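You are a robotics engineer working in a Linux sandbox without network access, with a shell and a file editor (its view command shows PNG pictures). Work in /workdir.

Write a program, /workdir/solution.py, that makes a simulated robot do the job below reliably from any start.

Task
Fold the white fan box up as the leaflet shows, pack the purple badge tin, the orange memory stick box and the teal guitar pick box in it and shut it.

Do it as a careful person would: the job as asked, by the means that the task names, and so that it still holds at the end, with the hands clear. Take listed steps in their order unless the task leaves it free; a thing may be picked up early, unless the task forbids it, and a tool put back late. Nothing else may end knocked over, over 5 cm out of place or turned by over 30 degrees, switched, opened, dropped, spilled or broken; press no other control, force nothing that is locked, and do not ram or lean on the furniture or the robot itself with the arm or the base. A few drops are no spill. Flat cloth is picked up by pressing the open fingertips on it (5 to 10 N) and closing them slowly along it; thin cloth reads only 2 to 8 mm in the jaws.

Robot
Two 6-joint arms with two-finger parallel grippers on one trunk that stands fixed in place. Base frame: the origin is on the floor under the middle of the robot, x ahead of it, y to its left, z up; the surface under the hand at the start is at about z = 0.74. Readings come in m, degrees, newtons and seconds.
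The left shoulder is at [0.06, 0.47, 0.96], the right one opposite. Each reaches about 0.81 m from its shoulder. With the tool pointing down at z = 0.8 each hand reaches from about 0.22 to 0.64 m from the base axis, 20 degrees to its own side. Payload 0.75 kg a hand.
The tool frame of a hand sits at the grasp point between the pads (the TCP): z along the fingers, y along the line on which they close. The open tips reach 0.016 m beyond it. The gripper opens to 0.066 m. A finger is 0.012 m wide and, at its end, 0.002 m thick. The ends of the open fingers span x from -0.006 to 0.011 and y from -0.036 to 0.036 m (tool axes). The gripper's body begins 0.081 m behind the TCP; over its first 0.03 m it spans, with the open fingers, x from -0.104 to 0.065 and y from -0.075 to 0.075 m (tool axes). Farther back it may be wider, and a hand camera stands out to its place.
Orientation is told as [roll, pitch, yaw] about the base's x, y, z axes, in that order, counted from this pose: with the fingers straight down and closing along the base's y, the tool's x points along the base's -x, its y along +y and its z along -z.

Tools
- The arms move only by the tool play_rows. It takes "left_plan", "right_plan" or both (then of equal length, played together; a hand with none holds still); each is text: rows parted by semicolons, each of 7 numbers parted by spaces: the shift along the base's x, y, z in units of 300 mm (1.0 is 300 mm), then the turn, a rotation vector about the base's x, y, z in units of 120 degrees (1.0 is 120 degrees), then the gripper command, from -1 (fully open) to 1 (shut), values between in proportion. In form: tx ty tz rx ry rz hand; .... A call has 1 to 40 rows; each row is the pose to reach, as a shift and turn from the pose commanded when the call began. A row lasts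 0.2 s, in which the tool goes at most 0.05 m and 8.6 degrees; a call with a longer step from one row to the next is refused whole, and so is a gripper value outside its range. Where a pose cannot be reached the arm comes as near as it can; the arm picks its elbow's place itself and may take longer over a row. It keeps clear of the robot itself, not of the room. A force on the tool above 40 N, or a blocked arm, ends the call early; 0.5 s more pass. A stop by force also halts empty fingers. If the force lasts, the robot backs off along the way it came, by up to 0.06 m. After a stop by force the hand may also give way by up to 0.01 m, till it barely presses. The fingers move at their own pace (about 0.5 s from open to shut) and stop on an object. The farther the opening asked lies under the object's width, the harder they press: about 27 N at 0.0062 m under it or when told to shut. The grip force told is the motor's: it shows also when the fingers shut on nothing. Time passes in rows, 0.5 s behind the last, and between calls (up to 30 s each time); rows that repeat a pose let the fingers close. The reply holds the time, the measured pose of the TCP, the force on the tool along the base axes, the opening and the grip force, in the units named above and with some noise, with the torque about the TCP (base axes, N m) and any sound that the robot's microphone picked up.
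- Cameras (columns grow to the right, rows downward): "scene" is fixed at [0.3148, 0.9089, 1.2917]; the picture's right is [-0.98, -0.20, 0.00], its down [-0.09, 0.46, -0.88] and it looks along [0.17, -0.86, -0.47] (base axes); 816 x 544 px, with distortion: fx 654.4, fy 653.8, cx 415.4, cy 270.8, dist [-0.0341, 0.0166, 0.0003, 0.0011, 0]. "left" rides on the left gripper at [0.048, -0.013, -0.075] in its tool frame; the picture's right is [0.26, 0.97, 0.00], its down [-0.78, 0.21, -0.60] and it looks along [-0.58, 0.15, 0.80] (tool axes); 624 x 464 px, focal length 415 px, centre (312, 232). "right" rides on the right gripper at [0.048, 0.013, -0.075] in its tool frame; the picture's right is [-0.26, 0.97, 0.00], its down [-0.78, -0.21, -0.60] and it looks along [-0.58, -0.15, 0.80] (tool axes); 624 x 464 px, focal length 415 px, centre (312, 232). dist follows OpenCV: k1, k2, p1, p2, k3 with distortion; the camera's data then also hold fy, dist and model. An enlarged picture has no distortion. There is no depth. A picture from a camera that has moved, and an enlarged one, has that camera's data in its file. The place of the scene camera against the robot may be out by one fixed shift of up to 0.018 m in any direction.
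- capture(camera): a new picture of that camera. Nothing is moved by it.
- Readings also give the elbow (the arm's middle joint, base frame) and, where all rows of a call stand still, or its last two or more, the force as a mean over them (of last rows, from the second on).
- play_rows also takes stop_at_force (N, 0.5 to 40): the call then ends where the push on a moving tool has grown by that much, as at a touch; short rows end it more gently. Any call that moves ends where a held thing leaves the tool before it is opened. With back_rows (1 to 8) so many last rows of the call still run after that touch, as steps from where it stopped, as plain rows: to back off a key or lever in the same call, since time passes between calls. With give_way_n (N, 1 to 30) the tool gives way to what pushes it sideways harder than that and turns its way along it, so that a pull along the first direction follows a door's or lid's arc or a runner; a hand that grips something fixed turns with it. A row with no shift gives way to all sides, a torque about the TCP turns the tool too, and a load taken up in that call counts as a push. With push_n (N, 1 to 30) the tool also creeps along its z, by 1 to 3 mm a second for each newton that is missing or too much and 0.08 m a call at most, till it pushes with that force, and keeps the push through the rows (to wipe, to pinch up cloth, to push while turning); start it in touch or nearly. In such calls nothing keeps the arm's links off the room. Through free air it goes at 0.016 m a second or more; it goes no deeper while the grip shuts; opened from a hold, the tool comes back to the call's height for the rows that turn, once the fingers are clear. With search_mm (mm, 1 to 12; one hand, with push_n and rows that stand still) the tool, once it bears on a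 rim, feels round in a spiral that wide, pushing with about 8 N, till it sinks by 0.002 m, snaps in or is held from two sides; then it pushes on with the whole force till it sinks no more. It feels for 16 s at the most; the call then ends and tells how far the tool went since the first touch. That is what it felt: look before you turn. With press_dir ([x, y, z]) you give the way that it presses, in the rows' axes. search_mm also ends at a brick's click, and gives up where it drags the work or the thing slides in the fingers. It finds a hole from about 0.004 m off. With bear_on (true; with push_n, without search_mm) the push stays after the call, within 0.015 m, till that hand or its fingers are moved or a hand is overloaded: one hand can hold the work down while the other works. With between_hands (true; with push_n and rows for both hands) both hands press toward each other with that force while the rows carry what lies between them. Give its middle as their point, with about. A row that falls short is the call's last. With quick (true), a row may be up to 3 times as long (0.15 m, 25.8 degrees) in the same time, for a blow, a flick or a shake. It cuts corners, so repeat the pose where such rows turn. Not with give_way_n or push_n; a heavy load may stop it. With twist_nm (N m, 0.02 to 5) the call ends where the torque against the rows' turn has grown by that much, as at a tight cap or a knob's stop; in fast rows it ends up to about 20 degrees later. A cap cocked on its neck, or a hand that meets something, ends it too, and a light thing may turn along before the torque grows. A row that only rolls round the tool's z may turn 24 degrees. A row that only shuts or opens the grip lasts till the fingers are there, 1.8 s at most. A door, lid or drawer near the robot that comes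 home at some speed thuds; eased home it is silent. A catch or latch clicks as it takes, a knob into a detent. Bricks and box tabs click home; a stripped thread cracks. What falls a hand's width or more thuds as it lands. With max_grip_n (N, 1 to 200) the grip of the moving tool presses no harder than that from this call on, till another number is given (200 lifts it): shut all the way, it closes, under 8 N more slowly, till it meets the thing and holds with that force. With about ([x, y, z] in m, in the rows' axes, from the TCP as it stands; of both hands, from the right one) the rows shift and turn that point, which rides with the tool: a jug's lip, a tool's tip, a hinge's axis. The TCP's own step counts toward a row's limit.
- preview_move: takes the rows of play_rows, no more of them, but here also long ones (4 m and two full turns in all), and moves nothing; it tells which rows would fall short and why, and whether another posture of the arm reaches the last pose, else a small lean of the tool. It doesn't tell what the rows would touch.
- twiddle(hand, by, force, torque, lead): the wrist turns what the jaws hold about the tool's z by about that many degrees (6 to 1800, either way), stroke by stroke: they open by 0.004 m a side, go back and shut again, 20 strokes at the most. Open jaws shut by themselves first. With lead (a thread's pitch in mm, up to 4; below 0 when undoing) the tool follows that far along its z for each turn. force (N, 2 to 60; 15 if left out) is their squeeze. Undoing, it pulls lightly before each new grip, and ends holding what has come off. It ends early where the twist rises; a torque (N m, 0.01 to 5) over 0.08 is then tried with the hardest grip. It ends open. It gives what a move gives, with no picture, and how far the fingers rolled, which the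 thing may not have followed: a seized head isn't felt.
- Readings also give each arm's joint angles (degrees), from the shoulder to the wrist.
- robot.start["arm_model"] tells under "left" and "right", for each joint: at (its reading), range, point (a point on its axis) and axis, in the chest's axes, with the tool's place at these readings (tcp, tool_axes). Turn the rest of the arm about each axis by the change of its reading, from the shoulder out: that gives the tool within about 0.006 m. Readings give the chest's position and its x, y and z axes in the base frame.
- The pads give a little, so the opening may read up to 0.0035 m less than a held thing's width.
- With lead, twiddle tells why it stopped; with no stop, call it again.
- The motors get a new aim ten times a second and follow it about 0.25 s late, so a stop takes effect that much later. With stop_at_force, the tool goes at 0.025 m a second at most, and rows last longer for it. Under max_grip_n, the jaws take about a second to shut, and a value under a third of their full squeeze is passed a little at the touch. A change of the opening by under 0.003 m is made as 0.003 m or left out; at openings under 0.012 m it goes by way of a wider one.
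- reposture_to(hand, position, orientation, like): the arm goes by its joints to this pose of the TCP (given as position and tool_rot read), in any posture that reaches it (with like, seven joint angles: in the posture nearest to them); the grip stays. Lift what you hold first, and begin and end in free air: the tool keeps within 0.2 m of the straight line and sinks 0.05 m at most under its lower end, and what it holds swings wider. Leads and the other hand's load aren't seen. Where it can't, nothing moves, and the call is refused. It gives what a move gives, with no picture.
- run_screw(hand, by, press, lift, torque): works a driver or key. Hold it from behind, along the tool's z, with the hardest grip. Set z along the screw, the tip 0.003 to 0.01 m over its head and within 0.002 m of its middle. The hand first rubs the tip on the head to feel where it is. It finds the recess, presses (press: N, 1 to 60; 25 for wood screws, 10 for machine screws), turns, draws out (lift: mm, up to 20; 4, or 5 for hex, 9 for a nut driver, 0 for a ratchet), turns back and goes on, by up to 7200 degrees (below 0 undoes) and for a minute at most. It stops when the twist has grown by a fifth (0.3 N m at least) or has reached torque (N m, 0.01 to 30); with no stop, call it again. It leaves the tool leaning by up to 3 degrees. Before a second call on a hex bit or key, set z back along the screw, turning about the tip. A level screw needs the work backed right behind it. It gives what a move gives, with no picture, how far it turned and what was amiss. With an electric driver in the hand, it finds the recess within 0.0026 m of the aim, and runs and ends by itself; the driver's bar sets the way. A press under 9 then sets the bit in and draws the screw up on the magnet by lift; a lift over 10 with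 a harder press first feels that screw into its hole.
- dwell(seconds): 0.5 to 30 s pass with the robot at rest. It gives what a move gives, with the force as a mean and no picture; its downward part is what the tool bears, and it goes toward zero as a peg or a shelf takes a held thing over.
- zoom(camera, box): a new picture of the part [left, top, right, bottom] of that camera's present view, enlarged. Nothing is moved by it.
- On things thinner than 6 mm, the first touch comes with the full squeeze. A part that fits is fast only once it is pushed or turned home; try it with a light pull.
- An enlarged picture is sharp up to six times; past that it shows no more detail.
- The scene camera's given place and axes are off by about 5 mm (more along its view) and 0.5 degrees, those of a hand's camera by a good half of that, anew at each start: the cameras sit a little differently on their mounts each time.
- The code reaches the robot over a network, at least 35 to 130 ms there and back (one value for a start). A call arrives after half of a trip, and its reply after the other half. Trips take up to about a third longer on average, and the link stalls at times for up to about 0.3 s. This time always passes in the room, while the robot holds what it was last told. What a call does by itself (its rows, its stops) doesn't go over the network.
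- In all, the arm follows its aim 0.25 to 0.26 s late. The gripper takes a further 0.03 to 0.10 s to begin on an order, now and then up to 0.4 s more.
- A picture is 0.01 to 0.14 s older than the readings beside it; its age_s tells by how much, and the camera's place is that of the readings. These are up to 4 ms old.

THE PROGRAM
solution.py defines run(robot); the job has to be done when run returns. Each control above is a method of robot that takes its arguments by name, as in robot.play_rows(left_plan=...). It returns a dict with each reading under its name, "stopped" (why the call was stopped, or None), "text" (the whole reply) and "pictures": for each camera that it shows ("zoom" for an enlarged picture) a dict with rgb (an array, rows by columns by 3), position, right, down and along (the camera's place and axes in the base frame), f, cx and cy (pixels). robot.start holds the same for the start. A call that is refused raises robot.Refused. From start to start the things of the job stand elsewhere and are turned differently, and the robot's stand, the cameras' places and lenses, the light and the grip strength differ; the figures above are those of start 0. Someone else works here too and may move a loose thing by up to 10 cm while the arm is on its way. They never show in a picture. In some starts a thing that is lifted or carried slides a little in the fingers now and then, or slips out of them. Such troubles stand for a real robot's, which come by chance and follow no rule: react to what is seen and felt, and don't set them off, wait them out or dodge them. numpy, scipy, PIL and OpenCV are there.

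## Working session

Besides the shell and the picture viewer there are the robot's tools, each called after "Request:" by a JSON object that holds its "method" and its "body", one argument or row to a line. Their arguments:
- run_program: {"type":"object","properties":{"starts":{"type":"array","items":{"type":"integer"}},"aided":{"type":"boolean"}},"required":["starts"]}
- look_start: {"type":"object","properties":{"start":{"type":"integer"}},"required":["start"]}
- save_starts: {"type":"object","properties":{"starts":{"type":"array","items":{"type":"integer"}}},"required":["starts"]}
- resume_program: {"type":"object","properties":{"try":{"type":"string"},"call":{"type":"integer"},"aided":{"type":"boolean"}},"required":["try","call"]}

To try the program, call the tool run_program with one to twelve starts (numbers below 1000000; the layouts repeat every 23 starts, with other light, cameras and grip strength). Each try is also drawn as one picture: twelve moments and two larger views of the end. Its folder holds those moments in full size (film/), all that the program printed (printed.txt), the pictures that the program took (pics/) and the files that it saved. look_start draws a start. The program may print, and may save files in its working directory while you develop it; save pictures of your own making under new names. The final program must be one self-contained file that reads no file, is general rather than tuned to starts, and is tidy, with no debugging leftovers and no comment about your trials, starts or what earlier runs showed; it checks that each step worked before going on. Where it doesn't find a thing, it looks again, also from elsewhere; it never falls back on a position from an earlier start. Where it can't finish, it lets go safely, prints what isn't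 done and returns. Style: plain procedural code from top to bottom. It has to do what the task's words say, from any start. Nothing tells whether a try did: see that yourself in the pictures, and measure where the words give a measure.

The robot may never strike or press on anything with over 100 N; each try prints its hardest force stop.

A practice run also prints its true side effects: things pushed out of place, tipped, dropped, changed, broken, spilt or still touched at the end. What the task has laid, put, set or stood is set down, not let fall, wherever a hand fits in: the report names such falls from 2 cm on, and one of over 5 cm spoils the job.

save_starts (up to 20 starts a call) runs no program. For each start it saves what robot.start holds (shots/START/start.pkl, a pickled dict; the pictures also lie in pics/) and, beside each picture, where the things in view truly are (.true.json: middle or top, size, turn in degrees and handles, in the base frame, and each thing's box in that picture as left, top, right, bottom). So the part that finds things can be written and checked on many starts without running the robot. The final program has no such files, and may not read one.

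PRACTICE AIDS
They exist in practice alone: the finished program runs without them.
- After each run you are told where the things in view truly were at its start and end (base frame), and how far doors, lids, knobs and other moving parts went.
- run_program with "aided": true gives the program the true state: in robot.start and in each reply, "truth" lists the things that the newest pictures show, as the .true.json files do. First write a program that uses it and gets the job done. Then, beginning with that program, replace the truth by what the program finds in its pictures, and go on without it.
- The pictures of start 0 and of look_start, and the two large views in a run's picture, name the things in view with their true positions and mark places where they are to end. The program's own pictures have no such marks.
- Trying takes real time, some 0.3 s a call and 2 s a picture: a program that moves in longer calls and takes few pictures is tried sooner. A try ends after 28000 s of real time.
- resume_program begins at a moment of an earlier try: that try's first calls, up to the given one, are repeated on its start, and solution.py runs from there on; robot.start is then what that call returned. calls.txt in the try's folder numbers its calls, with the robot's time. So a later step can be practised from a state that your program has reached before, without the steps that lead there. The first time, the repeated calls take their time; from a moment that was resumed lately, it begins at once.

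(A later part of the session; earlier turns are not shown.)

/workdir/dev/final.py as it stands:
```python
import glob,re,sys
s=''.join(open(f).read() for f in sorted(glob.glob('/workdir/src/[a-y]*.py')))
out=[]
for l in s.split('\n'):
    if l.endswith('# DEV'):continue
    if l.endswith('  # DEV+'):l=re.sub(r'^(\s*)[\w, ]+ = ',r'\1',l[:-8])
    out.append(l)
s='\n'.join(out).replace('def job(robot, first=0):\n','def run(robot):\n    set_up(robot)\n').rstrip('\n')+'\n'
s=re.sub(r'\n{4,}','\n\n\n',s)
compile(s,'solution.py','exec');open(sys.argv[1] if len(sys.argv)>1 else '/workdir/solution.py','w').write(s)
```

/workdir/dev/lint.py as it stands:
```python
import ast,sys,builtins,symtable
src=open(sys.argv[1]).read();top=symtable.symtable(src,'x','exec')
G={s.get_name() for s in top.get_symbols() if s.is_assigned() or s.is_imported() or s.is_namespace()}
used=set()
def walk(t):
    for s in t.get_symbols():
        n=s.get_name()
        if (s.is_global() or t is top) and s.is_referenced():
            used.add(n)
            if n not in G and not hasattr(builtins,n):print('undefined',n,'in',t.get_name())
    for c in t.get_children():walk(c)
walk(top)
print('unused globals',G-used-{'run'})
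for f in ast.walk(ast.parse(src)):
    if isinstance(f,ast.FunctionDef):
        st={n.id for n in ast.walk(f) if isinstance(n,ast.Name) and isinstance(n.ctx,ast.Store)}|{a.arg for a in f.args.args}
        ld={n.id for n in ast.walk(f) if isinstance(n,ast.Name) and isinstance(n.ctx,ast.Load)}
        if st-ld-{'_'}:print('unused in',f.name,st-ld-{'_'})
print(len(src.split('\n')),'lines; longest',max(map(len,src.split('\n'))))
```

```bash
cd /workdir && cat src/f_job.py src/z_dev.py dev/m1.py
```

```text
# ---------------------------------------------------------------- the job

# Working places of the box, chosen for the arms' reach
FOR_SIDES, FOR_WINGS = (.41, .343, -110), (.35, .365, -110)
FOR_FRONT, FOR_LID = (.40, .39, 170, (-.14, -.24)), (.385, .185, -18, (.05, .4))
TO_TABS = (.40, .38, -150), (.40, .37, -110), (.395, .225, -90)


def angle(*names):
    return sum(BOX['angles'][name] for name in names)


def do(step, *args, **options):
    """Do a step; if the box turns out to lie elsewhere, find it and begin the step again."""
    for _ in range(4):
        try:
            result = step(*args, **options)
            BOX['confirmed'] = False
            return result
        except Moved:
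            print('MOVED')  # DEV
            before = BOX['pose']
            survey(*BOX.get('last survey', ()))
            BOX['confirmed'] = apart(before, BOX['pose'])[0] < .008
    raise Stuck('the box keeps moving')


def lay_out():
    """Bring the flat blank to where its sides are folded. While it is turned, the wing that is pushed stays well on the table
    and off the ledge."""
    def to_turn():
        return (FOR_SIDES[2] - heading(BOX['pose'][:, 0]) + 180) % 360 - 180
    height = .0025
    for _ in range(24):
        before = to_turn()
        turn = np.clip(before, -45, 45) * (abs(before) > 4)
        spot = place(*FOR_SIDES)[:3, 3] + BOX['pose'][:3, 3] - nudged(turn)[:3, 3]
        wing = BOX['pose'][:3, :2] @ [np.sign(turn) * .135, .18]
        spot -= STATE['ledge'][0] * max(.14 - off_ledge(spot + wing), 0)
        spot[0] = max(spot[0], .33 - wing[0])
        if np.linalg.norm(spot - BOX['pose'][:3, 3]) > (.025 if turn else .012):
            drag('left', spot)
            survey()
        elif turn:
            free = do(nudge, 'left', turn, height)
            survey()
            height += .0009 if not free else -.0007 if (before - to_turn()) / turn < .4 else 0
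        else:
            return
        say('brought %.1f' % (height * 1000))  # DEV
    raise Stuck('the flat box does not move')


def bring(spot, within=.014):
    """Carry the box to where the next folds are made."""
    goal = station(*spot)
    for _ in range(6):
        distance, turn = apart(BOX['pose'], goal)
        if distance < within and turn < 350 * within:
            return
        if ARM['right']['push'].any() or lowest('right', ARM['right']['q']) < .05:
            let_go('right')
            park('right')
        do(carry, 'left', between(BOX['pose'], goal, min(1, 100 / max(turn, 1))))
        survey()
        say('brought')  # DEV
    raise Stuck('the box does not move')


def keep_hold():
    """See that the right hand holds the lid down on the table."""
    if ARM['right'].get('lost') or not ARM['right']['push'].any() or force('right')[2] < 6:
        let_go('right')
        hold_lid()


def stand_up(name, enough, least, along=0.0):
    """Pinch a side wall or a wing again and again, until it stays upright."""
    u = EDGES[name][1] / 2000
    for _ in range(9):
        before = angle(name)
        if before > enough:
            break
        do(pinch, 'left', name, 165 if along == 0 else 170, along, 42 if before > 50 and along == 0 else 38)
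        survey([(name, before - 5, min(before + 55, 105))], u, along)
    if angle(name) < least:
        raise Stuck('a side wall or a wing does not stay up')


def raise_sides():
    lay_out()
    for name in ('sideL', 'sideR'):
        stand_up(name, 83, 77)


def fold_ears():
    bring(FOR_FRONT)
    survey([(name, -25, 15) for name in PANELS if 'ear' in name])
    do(calibrate_right)
    for name in ('back_earL', 'back_earR', 'front_earL', 'front_earR'):
        for _ in range(3):
            if angle(name) > 74:
                break
            keep_hold()
            do(fold_ear, 'left', name, 165)
            survey([(name, angle(name) - 5, 100)], *np.sign(PANELS[name][3][0]) * .04)
        if angle(name) < 68:
            raise Stuck('an ear does not stay in')


def crease_front():
    """Bend the three creases of the front wall beforehand, so that it rolls over where it should."""
    for _ in range(5):
        if angle('top', 'inner') > 42:
            break
        keep_hold()
        do(pinch, 'left', 'inner', 88)
        survey([('inner', angle('inner') - 5, 70)], v=-.1)
        BOX['angles'].update(top=.22 * angle('top', 'inner'), inner=.78 * angle('top', 'inner'))
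    keep_hold()
    do(bend_strip, 'left')
    BOX['angles']['inner'] = 45
    survey([('top', 10, 50)], v=-.1)
    for _ in range(5):
        if angle('front') > 33:
            break
        keep_hold()
        do(pinch, 'left', 'front', 76)
        survey([('front', angle('front') - 5, 60)], v=-.08)


def fold_front():
    """Roll the front wall over the ears and press its tabs home. It springs open again if they have not caught."""
    for _ in range(4):
        bring(FOR_FRONT, .025)
        keep_hold()
        seated = False
        if do(roll_front):
            let_go('right')
            park('right')
            haul([place(*spot) for spot in TO_TABS])
            seated = seat_tabs()
            park('right')
            haul([place(*FOR_WINGS)])
        unclamp()
        if seated:
            BOX['angles'].update(front=90, top=87, inner=93)
            survey()
            return
        BOX['angles'].update(dict.fromkeys(HELD_BY_FRONT, 85), top=32, inner=57)
        likeliest(survey([('front', 50, 50)]), [dict(front=f, top=t, inner=i) for f in range(36, 63, 3)
                                                for t, i in ((27, 44), (30, 52), (33, 61), (37, 70))])
    raise Stuck('the front wall does not stay rolled')


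def pack(name):
    """The left hand sets a good in the box. If it cannot take it from straight above, it is first brought nearer."""
    T = None
    for _ in range(10):
        T = find_good(name, T)
        if is_packed(name, T):
            return
        bring(FOR_WINGS)
        plan = plan_packing(name, T)
        h, G, goal = ('left', *plan) if plan else plan_relay(name, T, free_spot())
        taken = take(h, name, T, G)
        if taken is None:
            continue
        go_over(h, BOX['pose'] @ goal if plan else goal)
        try:
            if plan:
                refresh(h, .3)
                goal = BOX['pose'] @ goal
            set_down(h, goal)
            T = goal @ inv(G)
        except Moved:
            go_over(h, taken)
            set_down(h, taken)
            survey()
    raise Stuck('the %s does not get into the box' % name)


def fold_wings():
    make_way('left')
    bring(FOR_WINGS)
    for name in ('wingL', 'wingR'):
        stand_up(name, 87, 80, .18)


def fold_tuck():
    bring(FOR_LID)
    for _ in range(7):
        before = angle('tuck')
        if before > 56:
            break
        do(pinch, 'left', 'tuck', 85 if before < 38 else 104, most=30 if before < 38 else 34)
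        survey([('tuck', before - 5, 80)], v=.2)
    if angle('tuck') < 45:
        raise Stuck('the tuck does not stay bent')


def raise_lid():
    for _ in range(3):
        do(lift_lid)
        views = survey([('back', angle('back'), angle('back'))], v=.1)
        likeliest(views, [dict(back=b, lid=l) for b in range(0, 40, 3) for l in range(2, 33, 3)])
        if angle('back') > 17:
            return
    raise Stuck('the lid does not stay raised')


def is_shut():
    """Look at the lid: it lies on the box, or it has sprung up again."""
    park('right')
    lying = [dict(back=b, lid=l, tuck=180 - l) for b in (89, 85) for l in range(90, 74, -3)]
    sprung = [dict(back=b, lid=l, tuck=t) for b in range(41, 60, 3) for l in range(32, 51, 3) for t in (15, 40, 65)]
    likeliest(survey([('back', 89, 89)]), lying + sprung)
    return angle('back', 'lid') > 150


def shut():
    for _ in range(3):
        make_way('right')
        shift = do(steady)
        if angle('back', 'lid') < 10:
            raise_lid()
        STATE['shift'] = shift; save('sL')  # DEV
        shut_lid(shift)
        if is_shut():
            press_lid()
            if is_shut() and angle('back', 'lid') > 173:
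                return
            break
    raise Stuck('the lid is not shut')


def get_ready():
    find_ledge()
    for h in HANDS:
        resync(h)
        park(h)
    for _ in range(3):
        find_blank()
        with suppress(Moved):
            calibrate('left', (-.08, .12))
            park('left')
            calibrate_scene()
            return
    raise Stuck('the box is not seen clearly')


def pack_goods():
    for name in GOODS:
        pack(name)


def stand_clear():
    """Let go of everything and take both hands out of the way."""
    for h in HANDS:
        with suppress(Stuck, STATE['robot'].Refused):
            move(h, [aim(h)] * 3, min(opening(h) + .012, OPEN))
            move(h, [lifted(aim(h), .05)])
        with suppress(Stuck, STATE['robot'].Refused):
            park(h)


STEPS = [get_ready, raise_sides, fold_ears, crease_front, fold_front, pack_goods, fold_wings, fold_tuck, shut]


def job(robot, first=0):
    for i, step in enumerate(STEPS):
        if i < first:  # DEV
            continue  # DEV
        try:
            step()
            say('== ' + step.__name__); save('t%d' % (i + 1))  # DEV
        except (Stuck, Moved, robot.Refused) as why:
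            print('Stopped: %s. Not done: %s.' % (why, ', '.join(s.__name__.replace('_', ' ') for s in STEPS[i:])))
            import traceback, sys; traceback.print_exc(file=sys.stdout); save('tX')  # DEV
            break
    else:
        print('The box is folded, packed and shut.')
    stand_clear()


import pickle,re
np.set_printoptions(precision=2,suppress=True,linewidth=200)
VIEWS=[];LOG=[];LAST={};CALLS=[]
def save_log():pickle.dump((LOG,ARM),open('log.pkl','wb'));pickle.dump(CALLS,open('calls.pkl','wb'))
NAMES={'left side':'sideL','right side':'sideR','left front ear':'front_earL','right front ear':'front_earR','left back ear':'back_earL','right back ear':'back_earR','front wall':'front','wall top':'top','inner wall':'inner','back wall':'back','lid':'lid','left lid wing':'wingL','right lid wing':'wingR'}
SHORT={'sideL':'sL','sideR':'sR','front_earL':'feL','front_earR':'feR','back_earL':'beL','back_earR':'beR','front':'F','top':'T','inner':'I','back':'B','lid':'Lid','wingL':'wL','wingR':'wR','tuck':'tk'}
def true_state(tr=None):
    tr=tr or STATE['reply'].get('truth') or [];B=None;a={};tilt=0
    for t in tr:
        if t['name']=='white fan box':B=pose(t['centre'][:2]+[t['centre'][2]-.0015],rot(UP,t['yaw']));tilt=t['tilt']
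        elif 'now' in t and t['name'].startswith('white fan box'):a[NAMES.get(t['name'][14:],'tuck')]=t['now']
    return B,a,tilt
def fmt(a):return ' '.join('%s=%.0f'%(SHORT[k],a[k]) for k in SHORT if k in a)
def yaw_of(B):return np.degrees(np.arctan2(B[1,0],B[0,0]))
def say(tag='',h=None,off=(0,0,TIP)):
    B,a,tilt=true_state();r=STATE['reply']
    s='%s t%.0f'%(tag,r['time_s'])
    if B is not None and not h:s+=' box %.0f %.0f %.0f%s %s'%(B[0,3]*1000,B[1,3]*1000,yaw_of(B),' tilt %s'%tilt if tilt else '',fmt({k:x for k,x in a.items() if abs(x-LAST.get(k,0))>1.1}));LAST.update({k:x for k,x in a.items() if abs(x-LAST.get(k,0))>1.1})
    if h:s+=' '+fmt({k:x for k,x in a.items() if abs(x-BOX['angles'].get(k,0))>4 and (k in('back','lid','tuck') or BOX['angles']['tuck']<5)})
    if h and B is not None:s+=' @%s%s'%((apply(inv(BOX['pose']),B[:3,3])[:2]*1000).round(),' TILT %s'%tilt if tilt else '')
    if h:s+=' | tip %s err %s F %s gap %.0f/%.0fN'%((apply(inv(BOX['pose'])@tool(h),off)*1000).round(),(inv(BOX['pose'])[:3,:3]@(apply(tool(h),off)-apply(aim(h),off))*1000).round(),(BOX['pose'][:3,:3].T@force(h)).round(0),opening(h)*1000,r[h+'_grip_force'])
    s=re.sub(r'\[ +','[',re.sub(r'\. *','  ',s) if 0 else re.sub(r' +',' ',re.sub(r'\.(?!\d)','',s)))
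    print(s)
def ncall():return STATE['robot']._n-1+STATE.get('n0',0)
def save(name='state'):
    STATE['nsaved']=ncall()
    STATE['scene']={**STATE['scene'],'rgb':np.zeros(STATE['scene']['rgb'].shape,'u1')}
    pickle.dump((ARM,BOX,SEEN,{k:v for k,v in STATE.items() if k not in('robot','reply')}),open(name+'.pkl','wb'))
    print('SAVED',name,'call',ncall())
def save_views():
    pickle.dump((VIEWS,ARM,SEEN,BOX),open('views.pkl','wb'))
def keep_view(w):
    VIEWS.append(({k:v for k,v in w.items() if k not in('channels','rgb')}|{'hidden':cv2.imencode('.png',w['hidden'].astype('u1'))[1],'call':(ncall(),STATE['robot']._n-1),'seen':dict(SEEN)},dict(BOX['angles']),BOX['pose'],STATE['reply'].get('truth')))
def load(robot,blob):
    import base64,zlib
    a,b,s,st=pickle.loads(zlib.decompress(base64.b64decode(blob)))
    for h in HANDS:ARM[h].update(a[h])
    for h in HANDS:ARM[h].setdefault('push',np.zeros(3));ARM[h].setdefault('load',[])
    STATE['ledge']=(np.array([1.,0,0]),.82)
    BOX.update(b);SEEN.update(s);STATE.update(st);STATE.update(robot=robot,reply=robot.start,n0=st.get('nsaved',38))
def overlay(view,name=None):
    C=inv(BOX['pose'])@view_pose(view);im=view['rgb'][...,::-1].copy();im[view['hidden']>0]//=2
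    sm,n,kind=visible_edges(view,C,BOX['angles'],SAMPLES);px,_=project(view,C,model_points(sm,BOX['angles']))
    for p,k in zip(px,kind):cv2.circle(im,tuple((p*16).astype(int)),18,(0,0,255) if k else (255,255,0),-1,cv2.LINE_AA,4)
    if name:cv2.imwrite('o_%03d_%s.png'%(ncall(),name),im)
    return im
def snap(r=.2,v=0):return look_from_afar(apply(BOX['pose'],[0,v,.04]),r)
def compare(tag,names=()):
    B,a,tilt=true_state();s=tag+' '+fmt({k:BOX['angles'][k] for k in names})
    if B is not None:
        e=inv(B)@BOX['pose'];s+=' |pe %.0f %.0f %.1f'%(e[0,3]*1000,e[1,3]*1000,yaw_of(e))
        bad={k:x for k,x in a.items() if abs(x-BOX['angles'][k])>2.5}
        if bad:s+=' TRUE '+' '.join('%s=%.0f(%.0f)'%(SHORT[k],x,BOX['angles'][k]) for k,x in bad.items())
    print(s)
def run(robot):
    if BLOB:load(robot,BLOB)
    else:set_up(robot)
    import sys,traceback
    out=sys.stdout;sys.stdout=open('log.txt','w',buffering=1)
    try:main(robot)
    except Exception:traceback.print_exc(file=sys.stdout)
    finally:
        save();save_views();save_log();sys.stdout.close();sys.stdout=out
        L=open('log.txt').read().split('\n')[:-2]
        print('\n'.join(l[:170] for l in (L[-STATE['tail']:] if STATE.get('tail') else [l for l in L if l.startswith(('Stopped','The box is'))] or L[-6:])))

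def body_gap(ql,qr,gl=.03,gr=.03):
    from scipy.spatial import cKDTree
    def cloud(h,q,g):
        out=[];rng=np.random.default_rng(0)
        for b in arm_bodies(h,q,g):
            i=rng.integers(0,len(b),(600,3));w=rng.dirichlet([.4]*3,600);out.append(np.vstack([b,(b[i]*w[...,None]).sum(1)]))
        return np.vstack(out)
    return cKDTree(cloud('left',ql,gl)).query(cloud('right',qr,gr))[0].min()

def rewind(n,hs=('left',)):
    STATE['n0']=n
    for h in hs:ARM[h].update(q=joints(h),sent=read_pose(h),lost=True,push=np.zeros(3),gap=opening(h))
def trace(tag,h,side,names=('front','top','inner'),frame=None):
    B,a,tilt=true_state();F=frame if frame is not None else crease_frame('front')
    p=apply(inv(F)@tool(h),[0,-side*opening(h)/2,TIP])*1000;f=F[:3,:3].T@force(h)
    print(tag,' '.join('%s=%.0f'%(SHORT[k],a[k]) for k in names if k in a),'tip %.1f %.1f lean %.0f gap %.1f/%.0f F %.0f %.0f'%(p[0],p[2],np.degrees(np.arcsin((inv(F)@tool(h))[0,2])),opening(h)*1000,STATE['reply'][h+'_grip_force'],f[0],f[2]))
def good_error(name,T):
    t=[t for t in STATE['reply'].get('truth') or [] if t['name'].endswith(name)]
    print(name[:5],(T[:3,3]*1000).round(),*([((T[:2,3]-t[0]['centre'][:2])*1000).round(),'%.0f'%((yaw_of(T)-t[0]['yaw']+90)%180-90)] if t else []))
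def main(robot):
    job(robot)
```

```bash
cd /workdir && ls; ls dev | head -100; ls runs | tail -20; ls runs/098_start21; ls runs/098_start21/film; cat runs/098_start21/printed.txt
```

```text
dev
pics
runs
shots
solution.py
src
start0
all0.png
b_card_083.py
ba.py
ba2.py
base.py
bs.py
build.py
card.py
cmdfit.py
dry.py
e1.py
e10.py
e11.py
e12.py
e13.py
e14.py
e15.py
e16.py
e17.py
e18.py
e19.py
e2.py
e20.py
e21.py
e3.py
e4.py
e5.py
e6.py
e7.py
e8.py
e9.py
final.py
fits.pkl
fr.py
fr2.py
leaf.png
ledge.py
lib.py
lint.py
m1.py
m2.py
m3.py
m4.py
mont.py
o.txt
old_fold.py
old_fold2.py
ov.py
rect.png
rect.py
src_063
src_076
src_086
src_090
src_091
src_096
src_098
sum.py
t.py
t1.py
t10.py
t2.py
t3.py
t4.py
t5.py
t6.py
t7.py
t8.py
t9.py
top.py
v.png
v1.png
092_start17
092_start18
093_start18
094_start18
095_start14
095_start15
095_start18
096_start14
097_start19
097_start20
097_start21
097_start22
098_start21
098_start23
098_start24
098_start25
098_start26
098_start27
098_start28
098_start37
calls.pkl
calls.txt
film
film.png
log.pkl
log.txt
pics
printed.txt
sL.pkl
solution.py
state.pkl
t1.pkl
t2.pkl
t3.pkl
t4.pkl
t5.pkl
t6.pkl
t7.pkl
t8.pkl
t9.pkl
views.pkl
00_0s.png
01_44s.png
02_94s.png
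03_144s.png
04_206s.png
05_287s.png
06_443s.png
07_615s.png
08_799s.png
09_935s.png
10_1094s.png
11_1248s.png
The box is folded, packed and shut.
```

```bash
cd /workdir && python3 dev/final.py /tmp/final.py && python3 dev/lint.py /tmp/final.py; awk 'length>130' /tmp/final.py | wc -l; awk 'length>120' /tmp/final.py | wc -l
```

```text
unused globals set()
1959 lines; longest 152
21
69
```

View /workdir/dev/leaf.png

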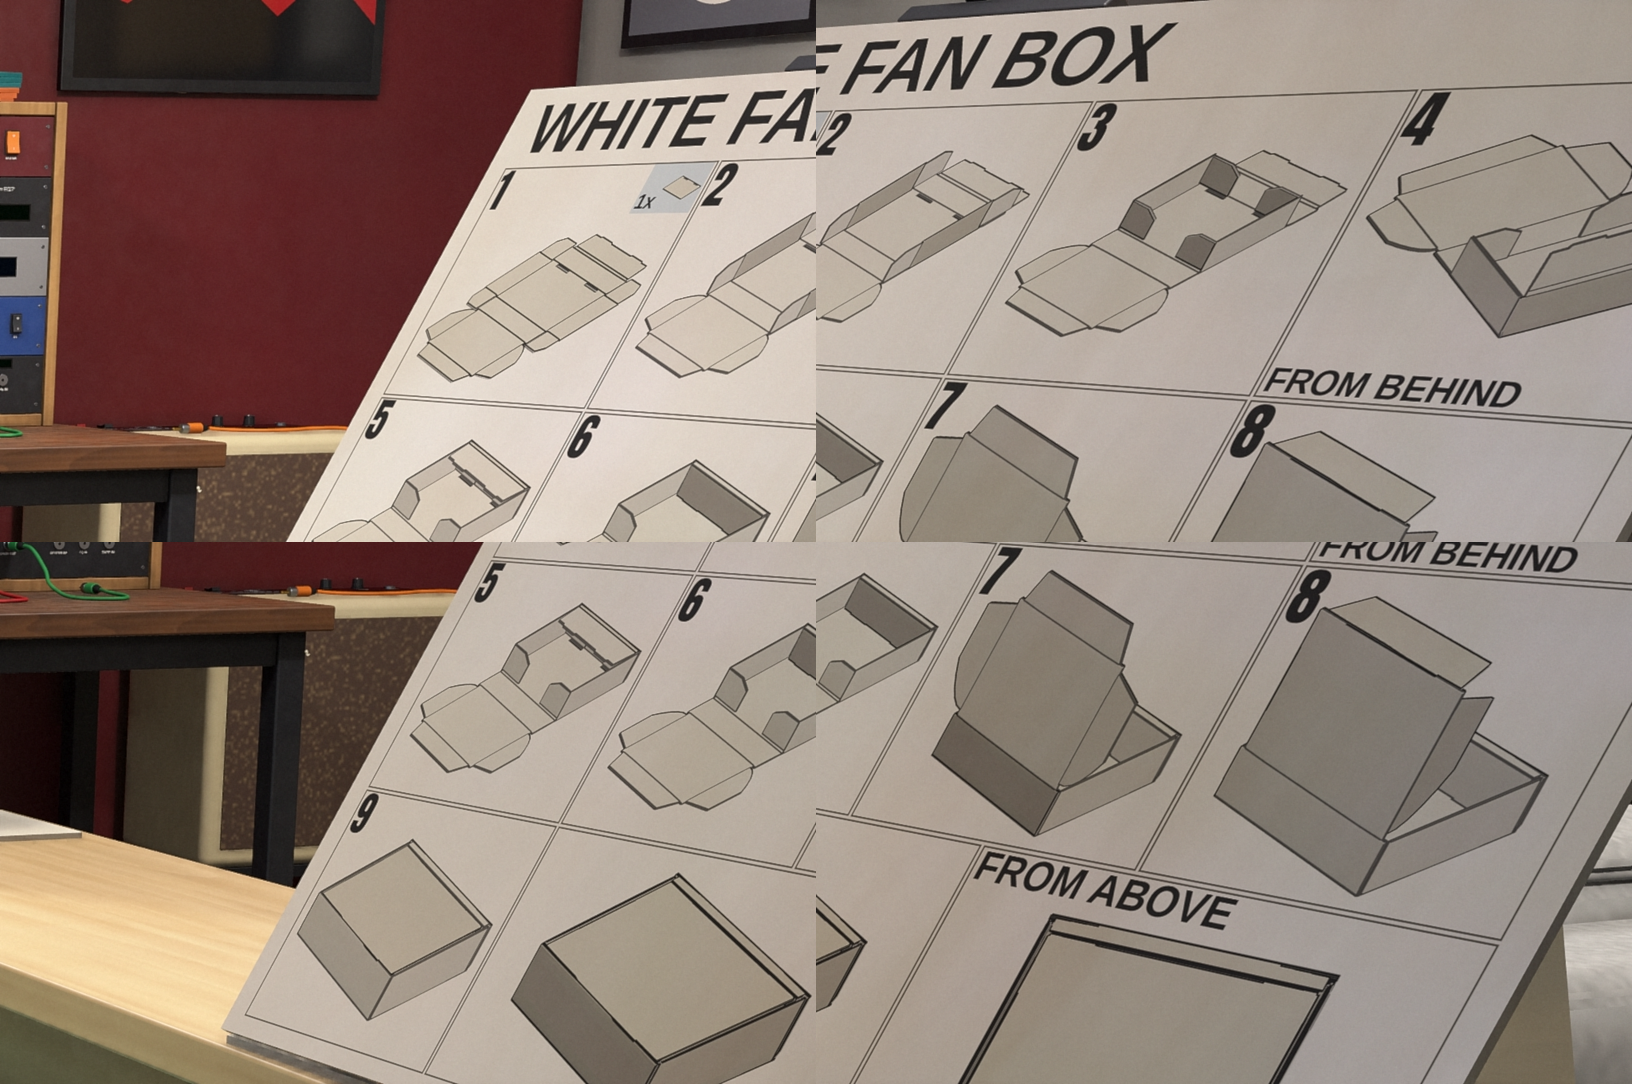

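View /workdir/runs/098_start21/film.png

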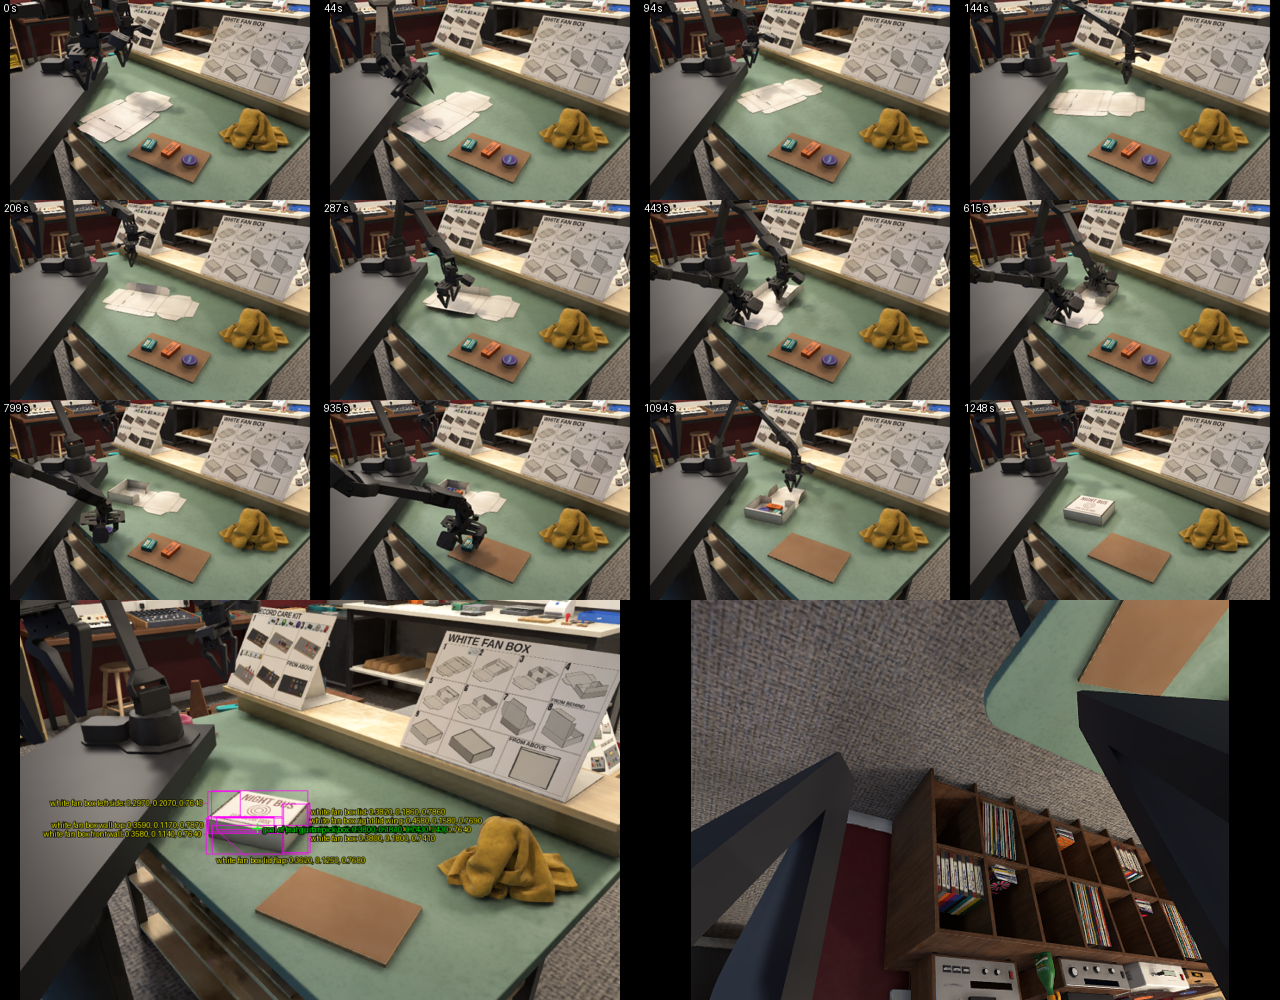

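```bash
cd /workdir && grep -n -B4 -A4 'MOVED' runs/098_start26/log.txt | cut -c1-200; echo; grep -n -B2 -A3 'LOST' runs/098_start28/log.txt runs/098_start25/log.txt | cut -c1-220; echo; grep -h ENDED runs/098_*/log.txt | cut -c1-60 | sort | uniq -c | sort -rn | head -30
```

```text
60-r0.95/2 r0.75/1 ENDED stopped in row 9 (left hand): the force on the tool passed its limit a
61-F 3>49 rm25 an3 (54/10) t494 | tip [-0 -69 5] err [0 0 0] F [1 -0 0] gap 57/0N
62-  mt 0.75/1 sv 0.81 [162.] F=9
63-hold rm2 t511 | tip [-3 252 12] err [-1 -4 9] F [-1 1 18] gap 27/0N
64:r0.21/3 MOVED
65-  mt 0.75/6 sv 0.81 [174.] F=9
66-r0.93/2 r0.93/1 F 12>61 rm25 an11 (60/9) t525 | tip [-1 -59 4] err [1 -1 1] F [9 -4 31] gap 54/8N
67-ENDED stopped in row 2 (left hand): the force on the tool passed its limit a
68-  mt 0.75/1 sv 0.74 [155.] F=24
--
82-roll rm24 t598 | tip [-39 -67 55] err [0 0 0] F [5 -1 4] gap 20/0N
83-  mt 0.81/3 sv 0.65 [18.] F=49
84-  lk 54 first -25 F=48 T=27 I=44
85-hold rm4 t616 | tip [-3 251 11] err [-1 -5 8] F [-0 -6 24] gap 28/0N
86:r0.42/5 MOVED
87-  mt 0.69/2 0.83/8 0.83/8 sv 0.78 [60.] F=49
88-r0.76/1 roll rm24 t631 | tip [-36 -58 54] err [1 1 -1] F [-6 -6 0] gap 23/1N
89-roll rm24 t632 | tip [-37 -57 51] err [1 -4 10] F [4 -4 21] gap 22/6N
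90-roll rm24 t635 | tip [-39 -49 18] err [-2 -0 0] F [-4 -2 7] gap 23/3N

runs/098_start28/log.txt-167-  lk 130 first 130 B=89 Lid=90 tk=90
runs/098_start28/log.txt-168-pressed t1225 | tip [-3 -39 48] err [-3 1 -0] F [-9 5 19] gap 50/0N
runs/098_start28/log.txt:169:  mt 0.48/1 0.44/1 0.50/1 LOST
runs/098_start28/log.txt:170:  mt 0.55/1 0.65/9 0.13/21  mt 0.46/2 0.47/2 0.47/1 LOST
runs/098_start28/log.txt-171-  mt 0.69/2 0.71/1 0.69/2 sv 0.57 [33.] B=90
runs/098_start28/log.txt-172-  lk 54 first 54 B=89 Lid=90 tk=90
runs/098_start28/log.txt-173-== shut t1244
--
runs/098_start25/log.txt-163-out t1176 | tip [-22 17 59] err [1 1 0] F [-4 2 5] gap 62/0N
runs/098_start25/log.txt-164-down t1178 | tip [-22 17 49] err [0 2 -2] F [-5 2 4] gap 62/0N
runs/098_start25/log.txt:165:  mt 0.60/7 0.60/8 0.61/7  mt 0.42/2 0.47/2 0.44/4 LOST
runs/098_start25/log.txt-166-  mt 0.36/4 0.66/8 0.48/15 sv 0.42 [48.] B=88
runs/098_start25/log.txt-167-  lk 42 first 42 B=89 Lid=90 tk=90
runs/098_start25/log.txt-168-pressed t1218 | tip [3 -41 46] err [3 -1 -2] F [4 -1 18] gap 50/0N

     14 ENDED stopped in row 2 (left hand): the force on the tool pa
      6 ENDED stopped in row 5 (left hand): the force on the tool pa
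      2 ENDED stopped in row 1 (left hand): the held thing left the 
      1 r1.00/2 ENDED stopped in row 15 (left hand): the force on th
      1 r1.00/1 ENDED stopped in row 8 (left hand): the force on the
      1 r1.00/1 ENDED stopped in row 6 (left hand): the force on the
      1 r0.99/2 r0.97/0 ENDED stopped in row 15 (left hand): the for
      1 r0.98/1 r0.98/0 ENDED stopped in row 12 (left hand): the for
      1 r0.95/2 r0.75/1 ENDED stopped in row 9 (left hand): the forc
      1 r0.95/0 r0.82/0 ENDED stopped in row 10 (left hand): the hel
      1 r0.87/2 r0.90/0 ENDED stopped in row 11 (left hand): the for
      1 r0.79/1 r0.79/0 ENDED stopped in row 8 (left hand): the held
      1 ENDED stopped in row 8 (left hand): the force on the tool pa
      1 ENDED stopped in row 1 (left hand): the force on the tool pa
```

```bash
cd /workdir && awk 'length>130 {print FILENAME": "FNR": "length": "$0}' src/[a-f]*.py | grep -v '# DEV' | cut -c1-200; cat dev/sum.py
```

```text
src/b_card.py: 68: 132:     return np.array([(x * w + .0025 - .002 * s, s * (gap / 2 + y), z) for z, w, y0, y1 in rings for x in (-1, 1) for y in (y0, y1)])
src/b_card.py: 153: 134:     strength = np.where(kind[:, None] == 0, np.maximum(dark / .7, (browner - .05) / .25), np.maximum(greener / .13, (dark - .5) / .7))
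src/b_card.py: 310: 131:                     moved = project(view, C, model_points(samples, angles_of(y))) if key in PANELS else project(view, eye(y, i), X)
src/c_cal.py: 114: 133:         fit([dict(view) for view in views], {'box': ON_TABLE * .02, h + ' joints': 1.5 * doubt}, (70, 60, 50, 40, 30, 22, 16, 12, 8))
src/c_cal.py: 115: 143:         share, _ = fit([dict(view) for view in views], {'box': ON_TABLE * .005, h + ' joints': doubt, h: MOUNT_DOUBT}, (8, 5, 3, 2, 1.5, 1, 1))
src/d_fold.py: 62: 133:         if a - lean > 90 and (anchor * cos(lean) < length * cos(180 - a + lean) + .002 or anchor * sin(lean) / sin(a - lean) < .016):
src/d_fold.py: 92: 142:     i, q = choose(h, [[frame @ across(wide - anchor, z, a, g, side) for z, a, g in ((height, first, OPEN), (0, first, OPEN), (0, lean, last))]
src/d_fold.py: 125: 151:         follow(h, frame, [(across(x + dx, z, a, OPEN, side), OPEN) for dx, z, a in ((0, THICK, eased), (0, .014, 0), (.012, .02, 0), (.012, .085, 0))])
src/d_fold.py: 137: 134:     R = rot(UP, heading(point - shoulder(h))) @ rot([0, 1, 0], -(tilt_for(h, point) if tilt is None else tilt)) @ rot(UP, spin) @ DOWN
src/d_fold.py: 255: 147:         (-.0135, .048, -39), (-.0145, .045, -37), (-.0155, .041, -32), (-.017, .036, -24), (-.0185, .03, -14), (-.02, .024, -4), (-.021, .018, 5))]
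src/d_fold.py: 265: 133:     _, q = choose(h, [[frame @ across(x + .015, z + .04, lean, gap, 1)] + [frame @ across(*s, 1) for s in (raising + rolling)[::2]]])
src/d_fold.py: 333: 143:     i, q = choose(h, [[frame @ across(-anchor, z, lean, gap, side) for z, lean, gap in ((height + .015, 0, wide), (0, 0, wide), (0, 45, .003))]
src/d_fold.py: 344: 152:     follow(h, frame, [(across(-anchor, THICK, 0, gap, side), gap - .003) for gap in np.r_[np.linspace(wide, .012, 12), .012]], push=push, max_grip_n=18)
src/d_fold.py: 346: 136:         follow(h, frame, [(across(-anchor, THICK, lean, np.interp(lean, (0, 45), (.011, .005)), side), 0) for lean in leans], push=push,
src/d_fold.py: 350: 134:     follow(h, frame, [(across(-anchor - .001, THICK, lean, gap, side), gap) for lean, gap in easing], push=-4 * UP, despite='stopped')
src/d_fold.py: 426: 134:     tips = [tips[0] + [.04, .007], tips[0] + [.008, -.006]] + tips + [on_lid(68, 24, .05), on_lid(70, 25, .074), on_lid(80, 35, .074)]
src/d_fold.py: 442: 132:     """The left hand folds the lid over and backs the rear wall; the right turns the tuck in and guides it behind the front wall."""
src/d_fold.py: 452: 132:         (-.1335, .05, .016), (-.1335, .053, .016), (-.136, .062, .016), (-.14, .064, .016), (-.163, .062, .016), (-.163, .06, .016),
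src/d_fold.py: 475: 131:     follow('left', frame, [(pose([x, 0, z]) @ from_behind(87, side)[0], .062) for x, z in ((.003, .004), (.01, .015), (.01, .08))])
src/e_goods.py: 6: 131: # Each good's place u, v in the box, the heading of the fingers there (0: closing along v) and the turns of the grasps that suit it
src/e_goods.py: 52: 131:     best = min((least_squares(misfit, [0, 0, yaw], loss='soft_l1', max_nfev=25) for yaw in (1, 46, 91, 136)), key=lambda r: r.cost)
import glob,re,sys
for f in sorted(sum([glob.glob('/workdir/runs/%s*/log.txt'%a) for a in sys.argv[1:]],[])):
    t=open(f).read();c=lambda p:len(re.findall(p,t))
    ends=re.findall(r'== (\w+) t(\d+)',t)
    print(f.split('/')[-2],'OK ' if 'The box is folded' in t else 'BAD','mv%d lost%d nt%d stop%d reach%d thud%d'%(c('MOVED'),c('LOST'),c('NOT THERE'),c('passed its limit'),c('ENDED None'),c('thud')),
      '| nudge%d s%d,%d I%d F%d w%d,%d tk%d'%(c('nudge t'),c(r'sL \d+>'),c(r'sR \d+>'),c(r'I \d+>'),c(r'F \d+>'),c(r'wL \d+>'),c(r'wR \d+>'),c(r'tk \d+>')),
      '| roll%d seat%d/%d took%d steady%d lift%d lid%d'%(c(r'roll rm'),c('seated True'),c('seated '),c('took '),c('steady rm'),c('lifted rm'),c('lid rm')),'| t',ends[-1][1] if ends else '')
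```

```bash
cd /workdir && python3 -c "import black" 2>&1; python3 -c "import yapf" 2>&1; awk 'length>120 && length<=130 {print FILENAME": "FNR": "$0}' src/[a-f]*.py | grep -v '# DEV$' | cut -c5-200
```

```text
Traceback (most recent call last):
  File "<string>", line 1, in <module>
    import black
ModuleNotFoundError: No module named 'black'
Traceback (most recent call last):
  File "<string>", line 1, in <module>
    import yapf
ModuleNotFoundError: No module named 'yapf'
a_arm.py: 154:     masses = ((1, .8, (points[1] + points[2]) / 2), (2, .6, (points[2] + points[4]) / 2), (4, .9, points[4] + .08 * T[:3, 2]),
a_arm.py: 156:     return np.array([sum(np.cross(c - points[j], -9.81 * m * UP) @ J[3:, j] for k, m, c in masses if k >= j) for j in range(6)])
a_arm.py: 209:         ARM[h].update(chest=pose(start['chest position'], np.array(start['chest axes']).T), offset=np.zeros(6), gap=OPEN,
a_arm.py: 229:         # A stop makes the robot drop the commands of both hands; so does an overload, which shows only in the lost push.
a_arm.py: 231:         slack = apart(felt, sent)[0] > .018 and apart(felt, here)[0] < .5 * apart(sent, here)[0] and ARM[h]['push'].any()
a_arm.py: 247:     named in despite, such as that for card which springs off the fingers, the plan is taken up again, four times at most."""
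b_card.py: 83:     return np.column_stack([(px[:, 0] - pic['cx']) / pic['f'], (px[:, 1] - pic['cy']) / pic['f'], np.ones(len(px))]) @ C[:3, :3].T
b_card.py: 137:         pic['channels'] = np.log(rgb.mean(2) + 25), *(np.log(rgb + 12) @ np.float32(w) for w in ([-.5, 1, -.5], [1, 0, -1]))
b_card.py: 149:     (l, s), (g, _), (b, _), (hidden, _) = (profiles(image, px, normal, reach + 2) for image in (*channels(pic), pic['hidden']))
b_card.py: 229:         for body in arm_bodies(h, joints(h), opening(h))[:2 if h == cam else None] + [apply(tool(h), p) for p in ARM[h]['load']]:
b_card.py: 232:     black = cv2.morphologyEx(black, cv2.MORPH_OPEN, np.ones((17, 17), np.uint8)) & cv2.dilate(mask, np.ones((61, 61), np.uint8))
b_card.py: 329:     """How well the pictures bear out the edges of these rim points: each one found counts for, each one missed against."""
b_card.py: 371:     """Points that a camera at eye sees of the model and of the table around it, and which of the three looks each should have."""
b_card.py: 382:     """Move the model, by up to this far and this many degrees, to where it best covers white card with green table around."""
c_cal.py: 5: TABLE_DEPTH, OVERHANG = .67, .055  # from the table's near edge to the foot of the ledge, and how far the ledge's top juts out
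c_cal.py: 27:         rated += [(votes[(depth < far) & (depth > far - TABLE_DEPTH)].sum(), towards, far) for far in np.arange(.7, 1.1, .01)]
c_cal.py: 47:     travel(h, postures(h, pose([.3, .35, 1.05] if h == 'left' else [.33, -.35, 1.17], rot([0, 1, 0], -15) @ DOWN))[0], OPEN)
c_cal.py: 62:     """A picture of the hand's camera from above a point, taken with its wrist turned as little as possible, or by aside."""
c_cal.py: 64:         options = [viewing_posture(h, target, distance, tilt, heading(target - shoulder(h)), spin) for spin in range(0, 360, 15)]
c_cal.py: 89:     options = [viewing_posture(h, apply(BOX['pose'], [rng.uniform(-.06, .06), rng.uniform(*area), 0]), rng.uniform(.22, .36),
c_cal.py: 96:         chosen.append(max(options, key=lambda q: min(np.linalg.norm((q - c) * [2, 1, 1, 1.5, 1.5, .7]) for c in chosen)))
c_cal.py: 124:     """Calibrate the right arm on the lid, then turn both arms about their first joints until they see it in the same place."""
c_cal.py: 201:     """Look at the box around u, v and bring the model up to date. guesses lists the creases that may have changed, each with
c_cal.py: 210:     share, _ = fit(views, {'box': ON_TABLE * .002, **bent_creases(names), **dict.fromkeys(names, 3)}, (3, 2, 1.5, 1))  # DEV+
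d_fold.py: 3: EDGES = {'sideL': ('sideL', -131.7, 0), 'sideR': ('sideR', 131.7, 0), 'wingL': ('wingL', -119.2, 0), 'wingR': ('wingR', 119.2, 0),
d_fold.py: 15:     return BOX['pose'] @ panel_poses({**BOX['angles'], 'top': 0})[parent] @ pose(place, np.column_stack([np.cross(y, UP), y, UP]))
d_fold.py: 71:     edge = apply(inv(crease_frame(name)) @ BOX['pose'] @ panel_poses(BOX['angles'])[panel], [u / 1000, v / 1000, THICK / 2])
d_fold.py: 76:     """For a flap as it stands: its angle and length, the inner tip's distance from the crease, how much farther out the hand
d_fold.py: 100:     follow(h, crease_frame(name, along), [(across(wide - anchor, z, first, OPEN, side), OPEN) for z in (height - .01, low)]
d_fold.py: 106:     follow(h, frame, [(across(-anchor, z, first - .5, OPEN, side), OPEN) for z in (.008, .004, THICK, THICK)], push=-8 * UP)
d_fold.py: 114:     way = [(across(-anchor, THICK, lean, gap, side), gap - np.interp(lean, (10, 35), (deep, .007 if start < 8 else .0045)))
d_fold.py: 127:         move(h, [aim(h)] * 2 + [aim(h) @ pose([0, 0, -.012]), aim(h) @ pose([0, 0, -.06])], min(opening(h) + .008, OPEN))
d_fold.py: 183:     i, q = choose(h, [[lifted(start @ G, .05)] + [between(start, goal, t) @ G for t in np.linspace(0, 1, 5)] for G in grips])
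d_fold.py: 224:         return ear @ pose(np.array([right * (.114 + up), point[1] / 1000 + back * .036, THICK / 2]) - R @ [.0025, 0, TIP], R)
d_fold.py: 248:     """Two lists of (inner tip's x, z, lean, opening) in the front crease's frame. The inner fingertip pushes the wall up by
d_fold.py: 249:     the inner wall's root; then, with the outer finger backing the wall, it folds the inner wall over and slides down inside."""
d_fold.py: 278:     follow(h, frame, [(across(.002, .02, 2, max(gap, .01), 1, 1), gap) for gap in np.r_[np.linspace(.022, .006, 8), 0, 0]])
d_fold.py: 289:     move('left', [between(A, B, t) @ held for A, B in zip(way, way[1:]) for t in np.linspace(0, 1, 5)[1:]], step=.015, turn=5)
d_fold.py: 329:     """Crease the narrow strip between front wall and inner wall: one fingertip stands in its crease, the other turns it up."""
d_fold.py: 406:     """In the back crease's frame: a point on the outside of the lid, or of the tuck, this far from the crease between them."""
d_fold.py: 421:     """The upper fingertip gets under the lid's end, pushes the lid upright, slides down it and presses the back wall home."""
d_fold.py: 456:     follow('left', frame, [from_behind(lid, side, clear) for lid, clear in ((55, .004), (60, .002), (63, 0), (63, 0))], push=push)
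d_fold.py: 463:     follow('right', front_frame, [from_front(*on_lid(90, 63, .023, a)) for a in np.linspace(bent, 108, 7)], push=2 * back)
d_fold.py: 466:     tips = [on_lid(90, lid, np.interp(lid, (75, 79), (.023, .016)), np.interp(lid, (70, 79), (108, 102))) for lid in lids]
e_goods.py: 59:     mask = cv2.morphologyEx((masks[name] & (view['hidden'] == 0)).astype(np.uint8), cv2.MORPH_OPEN, np.ones((2, 2), np.uint8))
e_goods.py: 117:     """The grasp with which the left hand takes a good and, in the box frame, the tool pose in which it sets it down; or None."""
e_goods.py: 121:     return (grasp(turn, 0), slots[easiest('left', {spin: BOX['pose'] @ S for spin, S in slots.items()})[1]]) if room > 3 else None
e_goods.py: 132:         px = np.clip(project(view, view_pose(view), spot + disc)[0] + 1.5, 0, np.array(bare.shape[::-1]) - 1).astype(int)
f_job.py: 29:     """Bring the flat blank to where its sides are folded. While it is turned, the wing that is pushed stays well on the table
```

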